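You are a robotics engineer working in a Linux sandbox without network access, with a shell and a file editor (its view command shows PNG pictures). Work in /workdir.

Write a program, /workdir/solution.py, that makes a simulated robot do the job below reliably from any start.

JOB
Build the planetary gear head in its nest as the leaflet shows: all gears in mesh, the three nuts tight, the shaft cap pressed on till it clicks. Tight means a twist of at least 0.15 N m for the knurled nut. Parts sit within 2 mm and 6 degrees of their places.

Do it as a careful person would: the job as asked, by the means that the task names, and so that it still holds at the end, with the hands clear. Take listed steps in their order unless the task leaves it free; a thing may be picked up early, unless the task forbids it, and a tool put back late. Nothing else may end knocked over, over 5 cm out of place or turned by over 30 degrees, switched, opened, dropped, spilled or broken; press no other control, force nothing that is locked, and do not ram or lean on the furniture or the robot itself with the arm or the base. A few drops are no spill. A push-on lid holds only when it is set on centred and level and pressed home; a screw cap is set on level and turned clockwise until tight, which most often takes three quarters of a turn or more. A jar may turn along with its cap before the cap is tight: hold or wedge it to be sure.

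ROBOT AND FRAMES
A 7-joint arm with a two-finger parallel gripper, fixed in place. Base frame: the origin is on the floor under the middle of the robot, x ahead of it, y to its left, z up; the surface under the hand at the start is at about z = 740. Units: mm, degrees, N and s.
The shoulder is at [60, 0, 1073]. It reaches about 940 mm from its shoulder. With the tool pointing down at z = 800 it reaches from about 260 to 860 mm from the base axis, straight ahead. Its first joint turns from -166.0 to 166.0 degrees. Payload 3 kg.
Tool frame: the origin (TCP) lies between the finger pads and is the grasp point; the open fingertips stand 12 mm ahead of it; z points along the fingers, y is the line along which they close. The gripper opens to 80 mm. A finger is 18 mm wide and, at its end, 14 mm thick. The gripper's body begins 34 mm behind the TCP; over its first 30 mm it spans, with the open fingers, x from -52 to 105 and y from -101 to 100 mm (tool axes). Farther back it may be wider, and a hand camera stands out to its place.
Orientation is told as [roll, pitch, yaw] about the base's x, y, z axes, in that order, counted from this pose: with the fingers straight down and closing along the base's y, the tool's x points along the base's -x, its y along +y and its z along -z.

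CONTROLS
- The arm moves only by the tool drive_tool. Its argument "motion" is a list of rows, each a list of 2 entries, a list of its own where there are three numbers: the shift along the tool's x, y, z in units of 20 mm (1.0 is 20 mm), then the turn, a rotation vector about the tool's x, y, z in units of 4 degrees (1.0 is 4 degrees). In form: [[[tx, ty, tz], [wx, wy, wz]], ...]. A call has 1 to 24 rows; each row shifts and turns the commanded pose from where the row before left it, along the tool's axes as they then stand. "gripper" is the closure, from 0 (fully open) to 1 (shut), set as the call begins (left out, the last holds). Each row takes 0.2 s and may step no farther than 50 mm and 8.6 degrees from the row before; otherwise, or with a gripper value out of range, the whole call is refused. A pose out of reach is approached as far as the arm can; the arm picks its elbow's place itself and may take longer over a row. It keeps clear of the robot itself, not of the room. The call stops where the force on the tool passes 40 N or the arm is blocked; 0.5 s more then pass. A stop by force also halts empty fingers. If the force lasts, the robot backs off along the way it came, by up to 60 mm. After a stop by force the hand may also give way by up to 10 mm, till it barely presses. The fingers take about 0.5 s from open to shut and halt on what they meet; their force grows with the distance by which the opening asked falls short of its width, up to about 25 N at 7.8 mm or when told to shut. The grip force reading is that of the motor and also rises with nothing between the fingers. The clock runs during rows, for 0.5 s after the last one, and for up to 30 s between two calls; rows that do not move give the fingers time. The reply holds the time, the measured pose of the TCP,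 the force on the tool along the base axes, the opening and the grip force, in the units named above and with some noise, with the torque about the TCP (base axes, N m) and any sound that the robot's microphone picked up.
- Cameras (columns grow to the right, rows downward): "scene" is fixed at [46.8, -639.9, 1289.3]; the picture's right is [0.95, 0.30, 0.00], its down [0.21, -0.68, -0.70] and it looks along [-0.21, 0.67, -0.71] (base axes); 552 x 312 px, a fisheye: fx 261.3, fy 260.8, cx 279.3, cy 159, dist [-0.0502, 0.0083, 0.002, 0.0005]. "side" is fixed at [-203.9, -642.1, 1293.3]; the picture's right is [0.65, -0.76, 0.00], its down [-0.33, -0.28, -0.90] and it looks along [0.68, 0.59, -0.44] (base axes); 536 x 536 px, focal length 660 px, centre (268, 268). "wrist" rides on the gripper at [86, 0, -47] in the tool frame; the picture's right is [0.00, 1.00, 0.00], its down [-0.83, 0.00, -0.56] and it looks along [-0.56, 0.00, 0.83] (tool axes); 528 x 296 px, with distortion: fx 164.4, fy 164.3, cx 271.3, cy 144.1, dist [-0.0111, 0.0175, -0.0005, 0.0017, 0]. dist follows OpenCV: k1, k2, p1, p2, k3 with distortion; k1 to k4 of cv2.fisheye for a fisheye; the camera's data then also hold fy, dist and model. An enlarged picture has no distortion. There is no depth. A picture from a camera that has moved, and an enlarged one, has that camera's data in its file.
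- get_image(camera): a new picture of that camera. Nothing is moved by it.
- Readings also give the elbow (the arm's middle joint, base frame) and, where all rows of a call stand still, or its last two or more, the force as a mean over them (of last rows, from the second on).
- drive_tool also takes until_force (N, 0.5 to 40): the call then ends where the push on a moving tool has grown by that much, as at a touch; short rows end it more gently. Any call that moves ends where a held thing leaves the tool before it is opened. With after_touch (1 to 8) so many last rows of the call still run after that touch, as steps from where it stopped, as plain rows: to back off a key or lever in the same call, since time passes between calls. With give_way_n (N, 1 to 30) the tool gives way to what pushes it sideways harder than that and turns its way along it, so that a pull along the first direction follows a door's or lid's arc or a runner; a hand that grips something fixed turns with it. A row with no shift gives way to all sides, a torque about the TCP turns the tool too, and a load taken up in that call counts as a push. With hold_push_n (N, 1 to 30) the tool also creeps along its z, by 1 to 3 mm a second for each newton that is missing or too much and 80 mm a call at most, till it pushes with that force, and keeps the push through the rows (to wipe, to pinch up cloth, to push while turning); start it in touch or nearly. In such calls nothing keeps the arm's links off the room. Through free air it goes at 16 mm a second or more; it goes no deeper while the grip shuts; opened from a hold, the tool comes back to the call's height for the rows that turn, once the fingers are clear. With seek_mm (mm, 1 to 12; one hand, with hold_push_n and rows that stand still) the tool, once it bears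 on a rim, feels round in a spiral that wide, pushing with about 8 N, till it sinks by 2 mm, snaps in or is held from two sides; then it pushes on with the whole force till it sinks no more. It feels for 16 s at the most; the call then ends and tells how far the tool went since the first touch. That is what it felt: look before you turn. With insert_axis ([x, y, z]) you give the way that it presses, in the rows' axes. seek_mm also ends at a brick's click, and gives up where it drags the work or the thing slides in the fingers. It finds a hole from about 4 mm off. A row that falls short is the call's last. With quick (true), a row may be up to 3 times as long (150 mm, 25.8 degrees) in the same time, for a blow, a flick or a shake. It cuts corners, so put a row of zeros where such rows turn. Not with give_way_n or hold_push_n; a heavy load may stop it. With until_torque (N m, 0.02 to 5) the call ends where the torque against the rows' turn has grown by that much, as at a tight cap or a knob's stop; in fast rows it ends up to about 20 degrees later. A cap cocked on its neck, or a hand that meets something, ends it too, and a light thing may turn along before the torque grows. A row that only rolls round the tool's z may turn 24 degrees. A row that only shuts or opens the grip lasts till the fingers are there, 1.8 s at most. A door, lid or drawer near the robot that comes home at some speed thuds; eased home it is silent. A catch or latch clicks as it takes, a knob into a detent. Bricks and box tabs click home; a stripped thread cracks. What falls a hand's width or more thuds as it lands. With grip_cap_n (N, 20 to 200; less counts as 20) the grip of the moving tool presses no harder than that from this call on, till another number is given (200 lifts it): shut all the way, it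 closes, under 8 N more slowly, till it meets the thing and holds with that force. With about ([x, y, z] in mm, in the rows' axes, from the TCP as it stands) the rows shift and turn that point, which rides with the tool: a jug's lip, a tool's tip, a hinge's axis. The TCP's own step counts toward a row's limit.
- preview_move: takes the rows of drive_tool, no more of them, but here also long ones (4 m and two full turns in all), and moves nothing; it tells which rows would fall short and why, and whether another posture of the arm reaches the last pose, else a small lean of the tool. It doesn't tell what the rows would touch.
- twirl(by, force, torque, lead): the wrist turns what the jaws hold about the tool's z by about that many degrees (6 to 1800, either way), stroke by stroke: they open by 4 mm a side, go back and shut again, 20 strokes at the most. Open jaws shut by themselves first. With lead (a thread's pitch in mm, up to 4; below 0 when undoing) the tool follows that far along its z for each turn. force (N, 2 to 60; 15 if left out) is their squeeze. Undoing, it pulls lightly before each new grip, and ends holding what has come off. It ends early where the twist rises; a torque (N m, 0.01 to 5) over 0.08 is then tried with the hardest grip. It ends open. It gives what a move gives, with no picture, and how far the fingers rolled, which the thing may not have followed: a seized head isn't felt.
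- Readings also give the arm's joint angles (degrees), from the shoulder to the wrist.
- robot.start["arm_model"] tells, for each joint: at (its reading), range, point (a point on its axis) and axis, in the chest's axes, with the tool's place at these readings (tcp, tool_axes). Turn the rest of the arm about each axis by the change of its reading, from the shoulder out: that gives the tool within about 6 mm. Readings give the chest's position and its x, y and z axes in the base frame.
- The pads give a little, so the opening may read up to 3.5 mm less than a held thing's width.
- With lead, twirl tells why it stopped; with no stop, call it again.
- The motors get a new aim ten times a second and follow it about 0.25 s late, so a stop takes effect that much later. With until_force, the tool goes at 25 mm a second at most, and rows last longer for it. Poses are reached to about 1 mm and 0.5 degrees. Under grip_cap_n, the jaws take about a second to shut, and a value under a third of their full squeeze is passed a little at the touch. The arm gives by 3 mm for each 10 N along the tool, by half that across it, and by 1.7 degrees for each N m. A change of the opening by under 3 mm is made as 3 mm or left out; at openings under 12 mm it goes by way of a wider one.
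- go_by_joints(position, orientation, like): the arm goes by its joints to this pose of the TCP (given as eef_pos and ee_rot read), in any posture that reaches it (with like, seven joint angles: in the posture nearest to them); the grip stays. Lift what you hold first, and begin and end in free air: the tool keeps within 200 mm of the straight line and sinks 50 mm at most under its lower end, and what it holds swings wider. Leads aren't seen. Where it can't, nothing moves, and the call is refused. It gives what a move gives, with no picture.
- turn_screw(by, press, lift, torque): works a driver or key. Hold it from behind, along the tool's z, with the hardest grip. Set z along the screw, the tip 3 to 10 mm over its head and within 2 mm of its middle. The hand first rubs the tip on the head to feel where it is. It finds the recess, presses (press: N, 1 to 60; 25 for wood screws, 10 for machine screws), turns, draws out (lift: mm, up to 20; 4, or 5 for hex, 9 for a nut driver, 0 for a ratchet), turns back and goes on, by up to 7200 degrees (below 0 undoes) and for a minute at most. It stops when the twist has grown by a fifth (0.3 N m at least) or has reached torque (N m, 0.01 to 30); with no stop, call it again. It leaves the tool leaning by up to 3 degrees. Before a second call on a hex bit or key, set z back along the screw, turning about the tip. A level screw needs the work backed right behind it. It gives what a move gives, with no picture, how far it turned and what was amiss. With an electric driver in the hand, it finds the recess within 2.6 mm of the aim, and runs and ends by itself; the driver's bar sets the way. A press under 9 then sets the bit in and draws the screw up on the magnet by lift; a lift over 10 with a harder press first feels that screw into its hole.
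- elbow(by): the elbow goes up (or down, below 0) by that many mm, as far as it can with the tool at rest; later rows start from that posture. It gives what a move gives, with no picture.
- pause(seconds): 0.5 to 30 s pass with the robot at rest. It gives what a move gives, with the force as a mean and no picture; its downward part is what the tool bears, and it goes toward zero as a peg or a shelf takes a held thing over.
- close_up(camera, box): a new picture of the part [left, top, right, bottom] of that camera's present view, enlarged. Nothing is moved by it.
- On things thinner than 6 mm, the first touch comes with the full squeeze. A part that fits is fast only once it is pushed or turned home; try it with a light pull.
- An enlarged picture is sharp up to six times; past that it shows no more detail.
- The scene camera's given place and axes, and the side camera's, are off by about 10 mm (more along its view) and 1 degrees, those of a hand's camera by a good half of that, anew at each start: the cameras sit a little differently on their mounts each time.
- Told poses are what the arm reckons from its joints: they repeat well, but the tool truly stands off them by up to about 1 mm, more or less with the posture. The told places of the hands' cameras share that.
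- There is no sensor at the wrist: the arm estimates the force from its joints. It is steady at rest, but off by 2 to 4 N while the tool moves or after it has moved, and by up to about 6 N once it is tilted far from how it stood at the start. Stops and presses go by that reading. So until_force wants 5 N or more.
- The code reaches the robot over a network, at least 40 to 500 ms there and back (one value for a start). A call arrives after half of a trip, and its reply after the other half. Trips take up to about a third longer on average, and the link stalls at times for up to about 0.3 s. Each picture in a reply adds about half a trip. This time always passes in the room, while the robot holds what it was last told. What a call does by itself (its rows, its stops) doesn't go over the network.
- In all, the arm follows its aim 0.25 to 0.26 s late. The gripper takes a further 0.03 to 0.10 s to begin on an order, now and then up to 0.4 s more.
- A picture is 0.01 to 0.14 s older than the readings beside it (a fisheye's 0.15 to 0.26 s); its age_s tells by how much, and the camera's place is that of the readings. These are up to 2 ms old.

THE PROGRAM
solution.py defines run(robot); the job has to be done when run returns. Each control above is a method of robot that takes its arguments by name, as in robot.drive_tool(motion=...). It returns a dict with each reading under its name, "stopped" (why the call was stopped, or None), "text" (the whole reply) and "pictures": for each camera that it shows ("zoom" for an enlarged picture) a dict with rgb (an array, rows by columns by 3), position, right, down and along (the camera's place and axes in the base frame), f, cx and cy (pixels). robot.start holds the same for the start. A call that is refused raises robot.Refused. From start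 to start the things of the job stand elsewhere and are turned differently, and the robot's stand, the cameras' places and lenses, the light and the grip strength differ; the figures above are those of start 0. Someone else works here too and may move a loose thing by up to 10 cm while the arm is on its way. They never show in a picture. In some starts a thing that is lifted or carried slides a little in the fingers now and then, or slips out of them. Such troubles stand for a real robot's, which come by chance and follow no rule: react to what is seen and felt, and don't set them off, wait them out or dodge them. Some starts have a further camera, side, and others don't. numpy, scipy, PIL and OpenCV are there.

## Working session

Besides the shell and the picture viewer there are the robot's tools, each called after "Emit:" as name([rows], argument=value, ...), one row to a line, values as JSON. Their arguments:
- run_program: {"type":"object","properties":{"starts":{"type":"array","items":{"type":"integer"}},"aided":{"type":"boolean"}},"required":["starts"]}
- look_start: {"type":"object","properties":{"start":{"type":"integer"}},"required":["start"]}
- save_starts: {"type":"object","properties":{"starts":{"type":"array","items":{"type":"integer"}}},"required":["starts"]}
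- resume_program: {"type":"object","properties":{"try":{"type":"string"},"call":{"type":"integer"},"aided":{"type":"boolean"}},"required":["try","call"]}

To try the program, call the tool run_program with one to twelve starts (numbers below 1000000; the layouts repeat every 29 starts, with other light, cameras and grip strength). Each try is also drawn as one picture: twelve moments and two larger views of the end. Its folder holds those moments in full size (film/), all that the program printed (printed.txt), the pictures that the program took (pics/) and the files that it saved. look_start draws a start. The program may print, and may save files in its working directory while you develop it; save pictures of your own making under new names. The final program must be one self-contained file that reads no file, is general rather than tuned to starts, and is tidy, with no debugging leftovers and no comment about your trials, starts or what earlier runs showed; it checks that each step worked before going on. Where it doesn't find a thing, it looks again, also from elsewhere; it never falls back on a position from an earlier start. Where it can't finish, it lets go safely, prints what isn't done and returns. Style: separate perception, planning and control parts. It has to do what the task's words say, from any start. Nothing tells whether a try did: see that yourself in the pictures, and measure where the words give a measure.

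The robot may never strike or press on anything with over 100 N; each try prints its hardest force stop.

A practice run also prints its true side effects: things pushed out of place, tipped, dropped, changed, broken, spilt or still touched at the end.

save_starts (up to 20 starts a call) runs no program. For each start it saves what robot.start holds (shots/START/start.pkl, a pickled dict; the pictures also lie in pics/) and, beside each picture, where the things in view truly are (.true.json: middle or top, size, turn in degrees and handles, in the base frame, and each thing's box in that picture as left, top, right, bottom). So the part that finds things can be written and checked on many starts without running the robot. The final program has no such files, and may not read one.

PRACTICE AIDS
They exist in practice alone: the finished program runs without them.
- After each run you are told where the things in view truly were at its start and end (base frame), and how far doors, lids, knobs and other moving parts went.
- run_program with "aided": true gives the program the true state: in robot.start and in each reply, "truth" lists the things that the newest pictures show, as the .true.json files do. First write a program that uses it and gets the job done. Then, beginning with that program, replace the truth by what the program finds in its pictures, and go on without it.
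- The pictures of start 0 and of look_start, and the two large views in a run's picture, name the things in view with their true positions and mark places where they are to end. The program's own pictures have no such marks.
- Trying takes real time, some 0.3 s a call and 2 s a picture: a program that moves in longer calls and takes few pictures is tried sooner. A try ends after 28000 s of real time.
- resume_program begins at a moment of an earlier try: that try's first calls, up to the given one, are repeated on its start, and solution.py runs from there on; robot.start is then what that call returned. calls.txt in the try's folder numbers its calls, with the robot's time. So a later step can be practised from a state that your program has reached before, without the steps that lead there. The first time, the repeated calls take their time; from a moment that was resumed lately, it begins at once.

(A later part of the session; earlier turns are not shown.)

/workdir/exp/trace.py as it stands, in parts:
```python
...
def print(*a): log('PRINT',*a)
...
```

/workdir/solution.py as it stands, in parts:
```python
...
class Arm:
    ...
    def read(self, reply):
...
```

```bash
cd /workdir; python3 - <<'E'
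from PIL import Image, ImageDraw
import glob
ss=[261,262,263,264,266,267,268,269,270,271,272]
import os
for s in ss[:1]:
    print(sorted(os.listdir(f'runs/044_start{s}/film'))); print(sorted(os.listdir(f'runs/044_start{s}/pics'))[-8:])
E
ls -la --time-style=full-iso runs/044_start2*/printed.txt | awk '{print $7,$9}'
```

```text
['00_0s.png', '01_38s.png', '02_84s.png', '03_143s.png', '04_212s.png', '05_307s.png', '06_483s.png', '07_667s.png', '08_868s.png', '09_1060s.png', '10_1302s.png', '11_1553s.png']
['762_zoom.json', '762_zoom.png', '768_zoom.json', '768_zoom.png', '772_zoom.json', '772_zoom.png', '792_zoom.json', '792_zoom.png']
08:16:30.441060610 runs/044_start261/printed.txt
08:25:58.865084585 runs/044_start262/printed.txt
08:28:12.833090236 runs/044_start263/printed.txt
08:26:11.837085133 runs/044_start264/printed.txt
07:53:52.033003315 runs/044_start265/printed.txt
08:21:47.545073985 runs/044_start266/printed.txt
08:22:37.549076094 runs/044_start267/printed.txt
08:12:51.729051385 runs/044_start268/printed.txt
08:30:24.045095770 runs/044_start269/printed.txt
08:21:09.429072378 runs/044_start270/printed.txt
08:17:11.157062328 runs/044_start271/printed.txt
08:19:23.085067892 runs/044_start272/printed.txt
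```

```bash
cd /workdir; nproc; uptime; for s in 240 256 259; do echo == $s; grep -n -A8 "twirl" runs/041_start$s/out.txt | cut -c1-260 | head -34; done; cat exp/trace.py | head -60
```

```text
2
 10:40:16 up 1 day, 10:33,  0 users,  load average: 0.07, 0.02, 0.00
== 240
1051:   #693 twirl n0 by=900 lead=0.2 torqu=0.3 force=25 t1350 [357.6 427.2 863.9] [0.0 0.8 64.9] F[0 1 3] w30.4 g0 J3=21 J7=-2 fingers rolled: 900.0 | strokes: 6
1052-  TWIST 0.0
1053-    .694 drive n10  t1353 [356.0 427.2 863.4] [0.0 0.1 -107.0] F[0 0 1] w30.4 g0 J3=52 J7=-174 
1054-   #695 drive n16 gripp=1 t1357 [356.3 427.8 864.3] [-0.1 0.1 -37.1] F[1 1 2] w18.2 g34 J3=6 J7=94 
1055-   #696 drive n1 gripp=0.65 t1358 [356.3 427.7 864.3] [-0.1 0.1 -37.1] F[1 1 1] w28.1 g0 J3=6 J7=94 
1056-  seated knurled nut [-0.19 -0.16 0.43] yaw 0.0 tilt 0.3 score 0.87
1057-  shot 127 seated
1058-    .698 drive n5  t1360 [356.0 428.0 884.7] [0.0 0.1 -37.1] F[1 0 0] w28.1 g0 J3=7 J7=94 
1059-    .699 drive n3  t1361 [376.1 412.1 900.2] [0.0 0.2 -37.1] F[0 1 2] w28.1 g0 J3=6 J7=91 
--
1135:   #754 twirl n0 by=900 lead=0.2 torqu=0.3 force=25 t1509 [282.4 407.7 862.6] [-0.1 -0.3 75.4] F[0 0 1] w29.6 g0 J3=27 J7=-7 fingers rolled: 900.0 | strokes: 6
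1136-  TWIST 0.0
1137-    .755 drive n11  t1512 [281.9 407.5 864.6] [0.1 0.0 -101.8] F[0 1 1] w29.6 g0 J3=52 J7=-180 
1138-   #756 drive n16 gripp=1 t1516 [282.8 407.7 864.2] [0.1 -0.2 -32.0] F[2 3 1] w18.5 g34 J3=15 J7=97 
1139-   #757 drive n1 gripp=0.65 t1516 [282.1 407.0 864.2] [0.1 -0.2 -32.0] F[1 1 0] w28.3 g0 J3=15 J7=97 
1140-  seated knurled nut [0.24 -0.13 0.07] yaw 0.0 tilt 0.0 score 0.96
1141-  shot 139 seated
1142-    .759 drive n5  t1518 [281.4 407.1 883.7] [0.1 -0.2 -32.0] F[0 0 0] w28.3 g0 J3=16 J7=96 
1143-    .760 drive n4  t1520 [303.4 394.1 901.0] [0.1 -0.1 -32.0] F[0 1 1] w28.3 g0 J3=14 J7=91 
--
1215:   #811 twirl n0 by=900 lead=0.2 torqu=0.3 force=25 t1649 [336.5 352.7 863.5] [-0.3 -0.1 91.7] F[1 1 1] w30.4 g0 J3=20 J7=-36 fingers rolled: 499.0 | strokes: 5 | stopped: it turns too hard, or the strokes slip, at about 0.29 N m
1216-  TWIST 0.29
1217-   #812 drive n1 gripp=0.65 t1651 [336.5 352.7 863.5] [-0.3 -0.1 91.7] F[1 1 1] w27.6 g0 J3=20 J7=-36 
1218-  seated knurled nut [-0.07 0.03 -0.04] yaw 0.0 tilt 0.1 score 0.94
1219-  shot 151 seated
1220-    .814 drive n5  t1652 [336.1 352.9 883.3] [-0.3 -0.1 91.7] F[0 0 1] w27.6 g0 J3=21 J7=-38 
1221-    .815 drive n4  t1654 [335.3 377.3 900.1] [-0.3 0.0 91.7] F[0 2 2] w27.6 g0 J3=22 J7=-36 
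1222-    .816 drive n2  t1655 [335.6 377.1 900.4] [-0.3 -0.1 91.7] F[0 2 2] w27.6 g0 J3=22 J7=-36 
1223-   #817 drive n1 gripp=0 t1656 [335.6 377.2 900.2] [0.1 0.2 91.7] F[0 2 1] w79.6 g0 J3=22 J7=-36 
== 256
826:   #552 twirl n0 by=900 lead=0.2 torqu=0.3 force=25 t1326 [357.3 427.1 864.6] [0.0 0.2 64.7] F[1 1 -1] w29.5 g0 J3=-7 J7=-12 fingers rolled: 860.0 | strokes: 7 | stopped: it turns too hard, or the strokes slip, at about 0.27 N m
827-  TWIST 0.27
828-   #553 drive n1 gripp=0.65 t1328 [357.3 427.1 864.6] [0.0 0.2 64.7] F[1 1 -1] w29.5 g0 J3=-7 J7=-12 
829-  seated knurled nut [0.18 0.03 -0.19] yaw -0.0 tilt 0.1 score 0.86
830-  shot 95 seated
831-   #555 drive n1 gripp=0.65 t1330 [357.3 427.1 864.7] [0.0 0.2 64.7] F[1 1 -1] w29.5 g0 J3=-7 J7=-12 
832-    .556 drive n5  t1332 [357.2 427.0 884.7] [0.1 0.2 64.7] F[0 0 0] w29.5 g0 J3=-7 J7=-12 
833-    .557 drive n3  t1333 [367.2 449.4 900.9] [0.1 0.3 64.7] F[-1 -1 -1] w29.5 g0 J3=-7 J7=-11 
834-    .558 drive n2  t1335 [367.0 449.3 900.9] [0.1 0.2 64.7] F[-1 -1 -1] w29.5 g0 J3=-7 J7=-11 
--
902:   #605 twirl n0 by=900 lead=0.2 torqu=0.3 force=25 t1504 [282.6 407.9 865.0] [0.1 -0.8 -13.5] F[0 0 -1] w29.5 g0 J3=14 J7=80 fingers rolled: 797.0 | strokes: 8
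903-  TWIST 0.0
904-    .606 drive n14  t1507 [282.0 406.9 864.2] [-0.2 0.2 -103.8] F[0 0 0] w29.5 g0 J3=48 J7=-181 
905-   #607 drive n16 gripp=1 t1512 [282.5 407.2 864.7] [0.3 0.1 -34.1] F[2 5 -2] w18.4 g25 J3=13 J7=98 
906-   #608 drive n1 gripp=0.65 t1513 [282.0 406.3 864.4] [0.2 0.1 -33.8] F[1 2 -3] w28.5 g0 J3=13 J7=98 
907-  seated knurled nut [0.12 -0.11 0.06] yaw 0.0 tilt 0.1 score 0.93
908-  shot 107 seated
909-    .610 drive n5  t1516 [281.8 406.9 884.5] [0.3 0.1 -33.8] F[0 2 -1] w28.5 g0 J3=14 J7=97 
910-    .611 drive n4  t1518 [303.3 392.9 900.0] [0.2 0.2 -33.8] F[-1 0 -1] w28.5 g0 J3=13 J7=92 
--
1006:   #681 twirl n0 by=900 lead=0.2 torqu=0.3 force=25 t1707 [336.9 352.6 864.0] [-0.3 0.1 74.5] F[1 -1 -1] w29.5 g0 J3=19 J7=-19 fingers rolled: 331.0 | strokes: 4 | stopped: it turns too hard, or the strokes slip, at about 0.20 N m
1007-  TWIST 0.2
1008-   #682 drive n1 gripp=0.65 t1708 [336.9 352.6 864.0] [-0.3 0.1 74.5] F[1 -1 -1] w29.5 g0 J3=19 J7=-19 
1009-  seated knurled nut [-0.23 0.27 -0.45] yaw -0.0 tilt 0.1 score 0.95
1010-  shot 120 seated
1011-   #684 drive n1 gripp=0.65 t1710 [336.9 352.6 864.0] [-0.3 0.1 74.5] F[1 -1 -1] w29.5 g0 J3=19 J7=-19 
1012-    .685 drive n5  t1712 [336.4 352.7 884.0] [-0.3 0.1 74.5] F[-1 1 -1] w29.5 g0 J3=19 J7=-20 
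1013-    .686 drive n4  t1714 [343.1 376.5 900.4] [-0.3 0.2 74.5] F[0 0 0] w29.5 g0 J3=20 J7=-19 
1014-    .687 drive n2  t1716 [343.0 376.1 900.3] [-0.3 0.1 74.5] F[0 0 0] w29.5 g0 J3=20 J7=-19 
== 259
799:   #536 twirl n0 by=900 lead=0.2 torqu=0.3 force=25 t1047 [604.0 -0.2 865.0] [0.0 -0.5 -2.5] F[-2 0 0] w29.1 g0 J3=-12 J7=-2 fingers rolled: 689.0 | strokes: 6 | stopped: it turns too hard, or the strokes slip, at about 0.27 N m
800-  TWIST 0.27
801-   #537 drive n1 gripp=0.65 t1048 [604.0 -0.2 865.0] [0.0 -0.5 -2.5] F[-2 0 0] w29.1 g0 J3=-12 J7=-2 
802-  seated knurled nut [0.12 0.51 0.19] yaw -0.0 tilt 0.1 score 0.89
803-  shot 93 seated
804-   #539 drive n1 gripp=0.65 t1049 [604.0 -0.2 865.0] [0.0 -0.5 -2.5] F[-2 0 0] w29.1 g0 J3=-12 J7=-2 
805-    .540 drive n5  t1050 [603.5 0.0 885.3] [0.0 -0.5 -2.5] F[-1 0 0] w29.1 g0 J3=-13 J7=-2 
806-    .541 drive n3  t1052 [628.7 -1.7 899.8] [0.2 0.0 -2.5] F[-2 0 2] w29.1 g0 J3=-12 J7=-2 
807-    .542 drive n2  t1053 [628.4 -1.4 900.0] [0.2 -0.2 -2.4] F[-2 1 2] w29.1 g0 J3=-12 J7=-2 
--
880:   #593 twirl n0 by=900 lead=0.2 torqu=0.3 force=25 t1164 [536.6 38.5 864.1] [0.0 -0.2 -23.2] F[-1 1 1] w29.4 g0 J3=-12 J7=25 fingers rolled: 187.0 | strokes: 3 | stopped: it turns too hard, or the strokes slip, at about 0.28 N m
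881-  TWIST 0.28
882-   #594 drive n1 gripp=0.65 t1164 [536.6 38.5 864.1] [0.0 -0.2 -23.2] F[-1 0 1] w29.4 g0 J3=-12 J7=25 
883-  seated knurled nut [-0.26 -0.12 0.33] yaw 0.0 tilt 0.1 score 0.91
884-  shot 106 seated
885-   #596 drive n1 gripp=0.65 t1165 [536.6 38.5 864.1] [0.0 -0.2 -23.2] F[-1 0 1] w29.4 g0 J3=-12 J7=25 
886-    .597 drive n5  t1167 [536.6 38.5 884.4] [-0.1 -0.2 -23.2] F[-1 -1 -3] w29.4 g0 J3=-12 J7=26 
887-    .598 drive n4  t1168 [560.2 28.3 900.8] [0.0 -0.1 -23.2] F[0 2 1] w29.4 g0 J3=-13 J7=24 
888-    .599 drive n2  t1170 [559.7 28.2 900.6] [0.0 -0.2 -23.2] F[0 1 0] w29.4 g0 J3=-13 J7=24 
--
956:   #646 twirl n0 by=900 lead=0.2 torqu=0.3 force=25 t1324 [536.7 -38.2 864.3] [0.0 -0.1 -4.6] F[-1 0 2] w30.2 g0 J3=-15 J7=-4 fingers rolled: 900.0 | strokes: 8
957-  TWIST 0.0
958-    .647 drive n10  t1327 [537.3 -39.0 863.6] [0.2 0.0 -178.5] F[-2 1 0] w30.2 g0 J3=7 J7=-184 
959-   #648 drive n16 gripp=1 t1331 [536.0 -39.2 864.3] [-0.1 -0.4 -108.9] F[-6 2 2] w18.5 g27 J3=-25 J7=98 
960-   #649 drive n1 gripp=0.65 t1332 [537.4 -38.9 864.2] [-0.1 0.1 -109.0] F[-3 1 1] w28.6 g0 J3=-25 J7=97 
961-  seated knurled nut [-0.57 0.49 -0.27] yaw 0.0 tilt 0.1 score 0.88
962-  shot 118 seated
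963-    .651 drive n5  t1334 [536.7 -38.5 884.6] [-0.1 0.1 -108.9] F[-1 -2 1] w28.6 g0 J3=-26 J7=99 
964-    .652 drive n3  t1335 [529.5 -62.1 900.5] [-0.1 0.2 -108.9] F[0 1 0] w28.6 g0 J3=-28 J7=98 
import sys as _sys, functools as _ft
_G=globals(); _ctx={}; _rec=[]
def _d(x):
    if isinstance(x,Thing): return x.shape.name+' '+describe(x.frame)
    if isinstance(x,Shape): return x.name
    if isinstance(x,Step): return '%s/%d'%(x.shape.name,x.place)
    if isinstance(x,Grip): return 'grip%s lean %d gap %d'%(tuple(round(float(p),1) for p in x.place),x.lean,x.gap)
    if isinstance(x,np.ndarray) and x.shape==(4,4): return describe(x)
    if isinstance(x,(tuple,list)): return '('+', '.join(_d(y) for y in x[:4])+')' if len(x)<5 else '[%d]'%len(x)
    if isinstance(x,(float,np.floating)): return '%.2f'%x
    if isinstance(x,View): return 'view'
    if callable(x): return 'fn'
    return str(x)[:60]
def _wrap(owner,name,pre=False,post=None):
    fn=owner[name] if isinstance(owner,dict) else getattr(owner,name)
    @_ft.wraps(fn)
    def w(*a,**k):
        args=a if isinstance(owner,dict) else a[1:]
        if pre: log('>',name,*[_d(x) for x in args])
        try: r=fn(*a,**k)
        except Trouble as e:
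            if pre: log('!',name,e)
            raise
        if post: post(r,*a)
        return r
    if isinstance(owner,dict): owner[name]=w
    else: setattr(owner,name,w)
def _pack(v): return (cv2.imencode('.png',v.rgb)[1].tobytes(),dict(position=v.told[:3,3],right=v.told[:3,0],down=v.told[:3,1],along=v.told[:3,2],f=v.focal[0],fy=v.focal[1],cx=v.centre[0]+.5,cy=v.centre[1]+.5,dist=v.lens),v.tool,v.opening,_ctx['camera'].mount.copy())
def _keep(tag,views,*extra):
    b=_ctx['bench']; T=lambda L:[(t.shape.name,t.frame) for t in L]
    with open('rec.pkl','ab') as f: pickle.dump((tag,_shots[0],[_pack(v) for v in views],extra,dict(table=b.table,nest=b.nest,fixed=T(b.fixed),loose=T(b.loose),wanted=[s.name for s in b.wanted],blocks=[(k.normals,k.offsets) for k in b.blocks],mat=_ctx['scout'].mat)),f)
def _rel(f): return describe(inverse(_ctx['bench'].base)@f)
def _p_identify(r,v,mat,b,patch,exp=None):
    who=_sys._getframe(2).f_code.co_name; log('  identify',who,patch.mean(0)[:2],'->',_d(r))
    if who!='scan' or r is None or _ctx.get('late'): shot('id '+who,v,[(r.shape,r.frame)] if r else [])
    _keep('identify',[v],patch,r and (r.shape.name,r.frame))
def _p_measure(r,t,vs,bl): log('  measure',_d(r[0]),'moved',(r[0][:3,3]-t.position),'score %.2f'%r[1]); shot('measure',vs[-1],[(t.shape,r[0])],bl); _keep('measure',vs,t.shape.name,t.frame)
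def _p_held(r,sh,f,v):
    g0,g1=inverse(v.tool)@f,inverse(v.tool)@r[0]; log('  held',sh.name,g1[:3,3],'change',g1[:3,3]-g0[:3,3],rotation_vector(g1[:3,:3]@g0[:3,:3].T),'score %.2f'%r[1],'phase %.1f'%tooth_phase(v,r[0]) if sh.period==24 else ''); shot('held',v,[(sh,r[0])]); _keep('held',[v],sh.name,f)
def _p_seated(r,sh,seat,v,hi,bl): log('  seated',sh.name,describe(inverse(seat)@r[0]),'score %.2f'%r[1]); shot('seated',v,[(sh,r[0])],bl); _keep('seated',[v],sh.name,seat,hi)
def _p_pins(r,p,n,v,bl): log('  pins',n,_rel(r)); _keep('pins',[v],p,n)
def _p_cal(r,vs,n,m): log('  cal',r[0],describe(r[1]),['%.2f'%agreement(NEST,r[1],[v]) for v in vs],[(inverse(r[1])@refine(NEST,r[1],[v],[1,1,1,0,0,1]))[:3,3].round(1).tolist() for v in vs]); _keep('cal',vs,n)
def _p_refine(r,sh,f,vs,*a):
    if _sys._getframe(2).f_code.co_name=='fit_gripped':
        g0,g1=inverse(vs[0].tool)@f,inverse(vs[0].tool)@r; log('  shut',g1[:3,3],'change',g1[:3,3]-g0[:3,3],rotation_vector(g1[:3,:3]@g0[:3,:3].T),'score %.2f'%agreement(sh,r,vs),'phase %.1f'%tooth_phase(vs[0],r) if sh.period==24 else ''); shot('shut',vs[0],[(sh,r)]); _keep('shut',vs,sh.name,f)
_wrap(_G,'identify',post=_p_identify); _wrap(_G,'measure',post=_p_measure); _wrap(_G,'fit_held',post=_p_held); _wrap(_G,'fit_seated',post=_p_seated); _wrap(_G,'fit_pins',post=_p_pins); _wrap(_G,'calibrate',post=_p_cal); _wrap(_G,'refine',post=_p_refine)
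_wrap(_G,'new_patches',post=lambda r,v,*a:(log('  patches',len(r)),shot('scan',v),_keep('scan',[v])))
_wrap(_G,'find_leaflet',post=lambda r,v,m,n:log('  leaflet',r and (describe(inverse(n)@r[0]),r[1])))
_wrap(_G,'vanished',post=lambda r,*a:r and log('  vanished',_d(r)))
_wrap(Handler,'plan_grip',post=lambda r,s,t,seats:log('  plan',_d(r),r[0] and 'heading %.0f'%heading_of(r[0].tool_for(t))))
for _n in ('hover','pick','drag','set_down','work_free'): _wrap(Handler,_n,pre=True)
for _n in ('survey','touch_nest','look_closely'): _wrap(Scout,_n,pre=True)
for _n in ('insert','recover','finish'): _wrap(Builder,_n,pre=True)
_wrap(Handler,'take_off',pre=True); _wrap(Arm,'tighten',post=lambda r,*a:log('  TWIST',r))
_wrap(Builder,'press_home',pre=True,post=lambda r,*a:log('  pressed',r))
def _p_low(r,a,*x):
    if _ctx['bench'].nest is not None: log('     tips %.1f'%(a.tool[2,3]-12-_ctx['bench'].base[2,3]),'load '+_rel(a.load.at(a.tool).frame) if a.load else '')
TORQUE=False; _wrap(Arm,'feel',post=_p_low); _wrap(Arm,'press',post=_p_low)
_inst=Builder.install
def _install(s,step):
```

```bash
cd /workdir; python3 - <<'E'
import glob,os,time,collections
g=collections.defaultdict(list)
for d in sorted(glob.glob('runs/*')):
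    g[os.path.basename(d)[:3]].append(d)
for k,ds in g.items():
    if len(ds)<=3:
        for d in ds:
            try:
                t0=os.path.getmtime(d+'/solution.py'); t1=os.path.getmtime(d+'/printed.txt')
                L=open(d+'/calls.txt').read().strip().split('\n')
                pics=sorted(os.path.getmtime(p) for p in glob.glob(d+'/pics/*'))
                print(d, len(ds), 'calls',len(L), L[0][:30],'|', L[-1][:30], 'sol',time.strftime('%H:%M',time.gmtime(t0)),'end',time.strftime('%H:%M',time.gmtime(t1)), 'pics', (time.strftime('%H:%M',time.gmtime(pics[0])),time.strftime('%H:%M',time.gmtime(pics[-1]))) if pics else None)
            except Exception as e: print(d,e)
E
```

```text
runs/002_start1 [Errno 2] No such file or directory: 'runs/002_start1/solution.py'
runs/004_start0 1 calls 5 1 0.0 s close_up | 5 0.4 s get_image sol 00:16 end 00:16 pics ('00:00', '00:00')
runs/005_start0 1 calls 31 1 1.8 s drive_tool | 31 6.6 s close_up sol 00:18 end 00:18 pics ('00:00', '00:00')
runs/006_start0 1 calls 71 1 1.5 s drive_tool | 71 84.6 s close_up sol 00:21 end 00:22 pics ('00:00', '00:00')
runs/007_start0 1 calls 88 1 1.6 s drive_tool | 88 119.3 s close_up sol 00:24 end 00:24 pics ('00:00', '00:00')
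runs/008_start0 1 calls 65 1 1.6 s drive_tool | 65 65.8 s drive_tool sol 00:29 end 00:29 pics ('00:00', '00:00')
runs/009_start0 1 calls 116 1 1.3 s drive_tool | 116 126.2 s drive_tool sol 00:30 end 00:30 pics ('00:00', '00:00')
runs/010_start0 1 calls 135 1 1.6 s drive_tool | 135 156.4 s preview_move sol 00:33 end 00:33 pics ('00:00', '00:00')
runs/011_start0 1 calls 96 1 0.1 s get_image | 96 135.3 s drive_tool sol 00:44 end 00:44 pics ('00:00', '00:00')
runs/012_start0 1 calls 374 1 0.1 s get_image | 374 609.0 s close_up sol 00:49 end 00:49 pics ('00:00', '00:00')
runs/013_start0 1 calls 60 1 0.1 s get_image | 60 91.1 s close_up sol 01:06 end 01:06 pics ('00:00', '00:00')
runs/014_start0 1 calls 89 1 0.1 s get_image | 89 134.6 s drive_tool sol 01:10 end 01:10 pics ('00:00', '00:00')
runs/015_start0 1 calls 121 1 0.1 s get_image | 121 201.4 s drive_tool sol 01:13 end 01:13 pics ('00:00', '00:00')
runs/016_start0 1 calls 64 1 0.1 s get_image | 64 101.9 s close_up sol 01:18 end 01:18 pics ('00:00', '00:00')
runs/017_start0 1 calls 304 1 0.1 s get_image | 304 504.8 s drive_tool sol 01:21 end 01:21 pics ('00:00', '00:00')
runs/018_start0 1 calls 376 1 0.1 s get_image | 376 537.2 s drive_tool sol 01:34 end 01:34 pics ('00:00', '00:00')
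runs/019_start0 1 calls 81 1 0.0 s get_image | 81 135.4 s drive_tool sol 01:40 end 01:40 pics ('00:00', '00:00')
runs/020_start0 1 calls 97 1 0.1 s get_image | 97 165.4 s drive_tool sol 01:50 end 01:50 pics ('00:00', '00:00')
runs/021_start0 1 calls 165 1 0.1 s get_image | 165 389.5 s close_up sol 01:54 end 01:54 pics ('00:00', '00:00')
runs/022_start0 1 calls 116 1 0.0 s get_image | 116 193.3 s close_up sol 02:06 end 02:06 pics ('00:00', '00:00')
runs/023_start0 1 calls 43 1 0.1 s get_image | 43 67.3 s drive_tool sol 02:12 end 02:12 pics ('00:00', '00:00')
runs/024_start10 2 calls 84 1 0.1 s get_image | 84 97.5 s preview_move sol 02:21 end 02:21 pics ('00:00', '00:00')
runs/024_start4 2 calls 19 1 0.1 s get_image | 19 48.3 s get_image sol 02:21 end 02:21 pics ('00:00', '00:00')
runs/026_start0 1 calls 2 1 0.0 s get_image | 2 1.3 s go_by_joints sol 02:59 end 02:59 pics ('00:00', '00:00')
runs/027_start0 1 calls 1495 1 0.1 s get_image | 1495 2842.8 s drive_tool sol 02:59 end 02:59 pics ('00:00', '00:00')
runs/028_start0 3 calls 736 1 0.1 s get_image | 736 1321.9 s drive_tool sol 03:49 end 03:49 pics ('00:00', '00:00')
runs/028_start21 3 calls 385 1 0.1 s get_image | 385 627.6 s drive_tool sol 03:49 end 03:49 pics ('00:00', '00:00')
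runs/028_start7 3 calls 601 1 0.1 s get_image | 601 995.7 s drive_tool sol 03:49 end 03:49 pics ('00:00', '00:00')
runs/032_start21 1 calls 863 1 0.1 s get_image | 863 1535.2 s drive_tool sol 12:43 end 12:43 pics ('00:00', '00:00')
runs/033_start21 1 calls 801 1 0.1 s get_image | 801 1509.1 s drive_tool sol 14:00 end 14:00 pics ('00:00', '00:00')
runs/034_start17 1 calls 646 1 0.1 s get_image | 646 1130.7 s drive_tool sol 14:34 end 14:34 pics ('00:00', '00:00')
runs/035_start21 1 calls 685 1 0.1 s get_image | 685 1228.2 s drive_tool sol 15:09 end 15:09 pics ('00:00', '00:00')
```

```bash
cd /workdir; diff solution.py runs/044_start272/solution.py && echo same_as_run; grep -n -i -E "debug|trial|start [0-9]|TODO|open\(|pickle|truth" solution.py | head
```

```text
same_as_run
```

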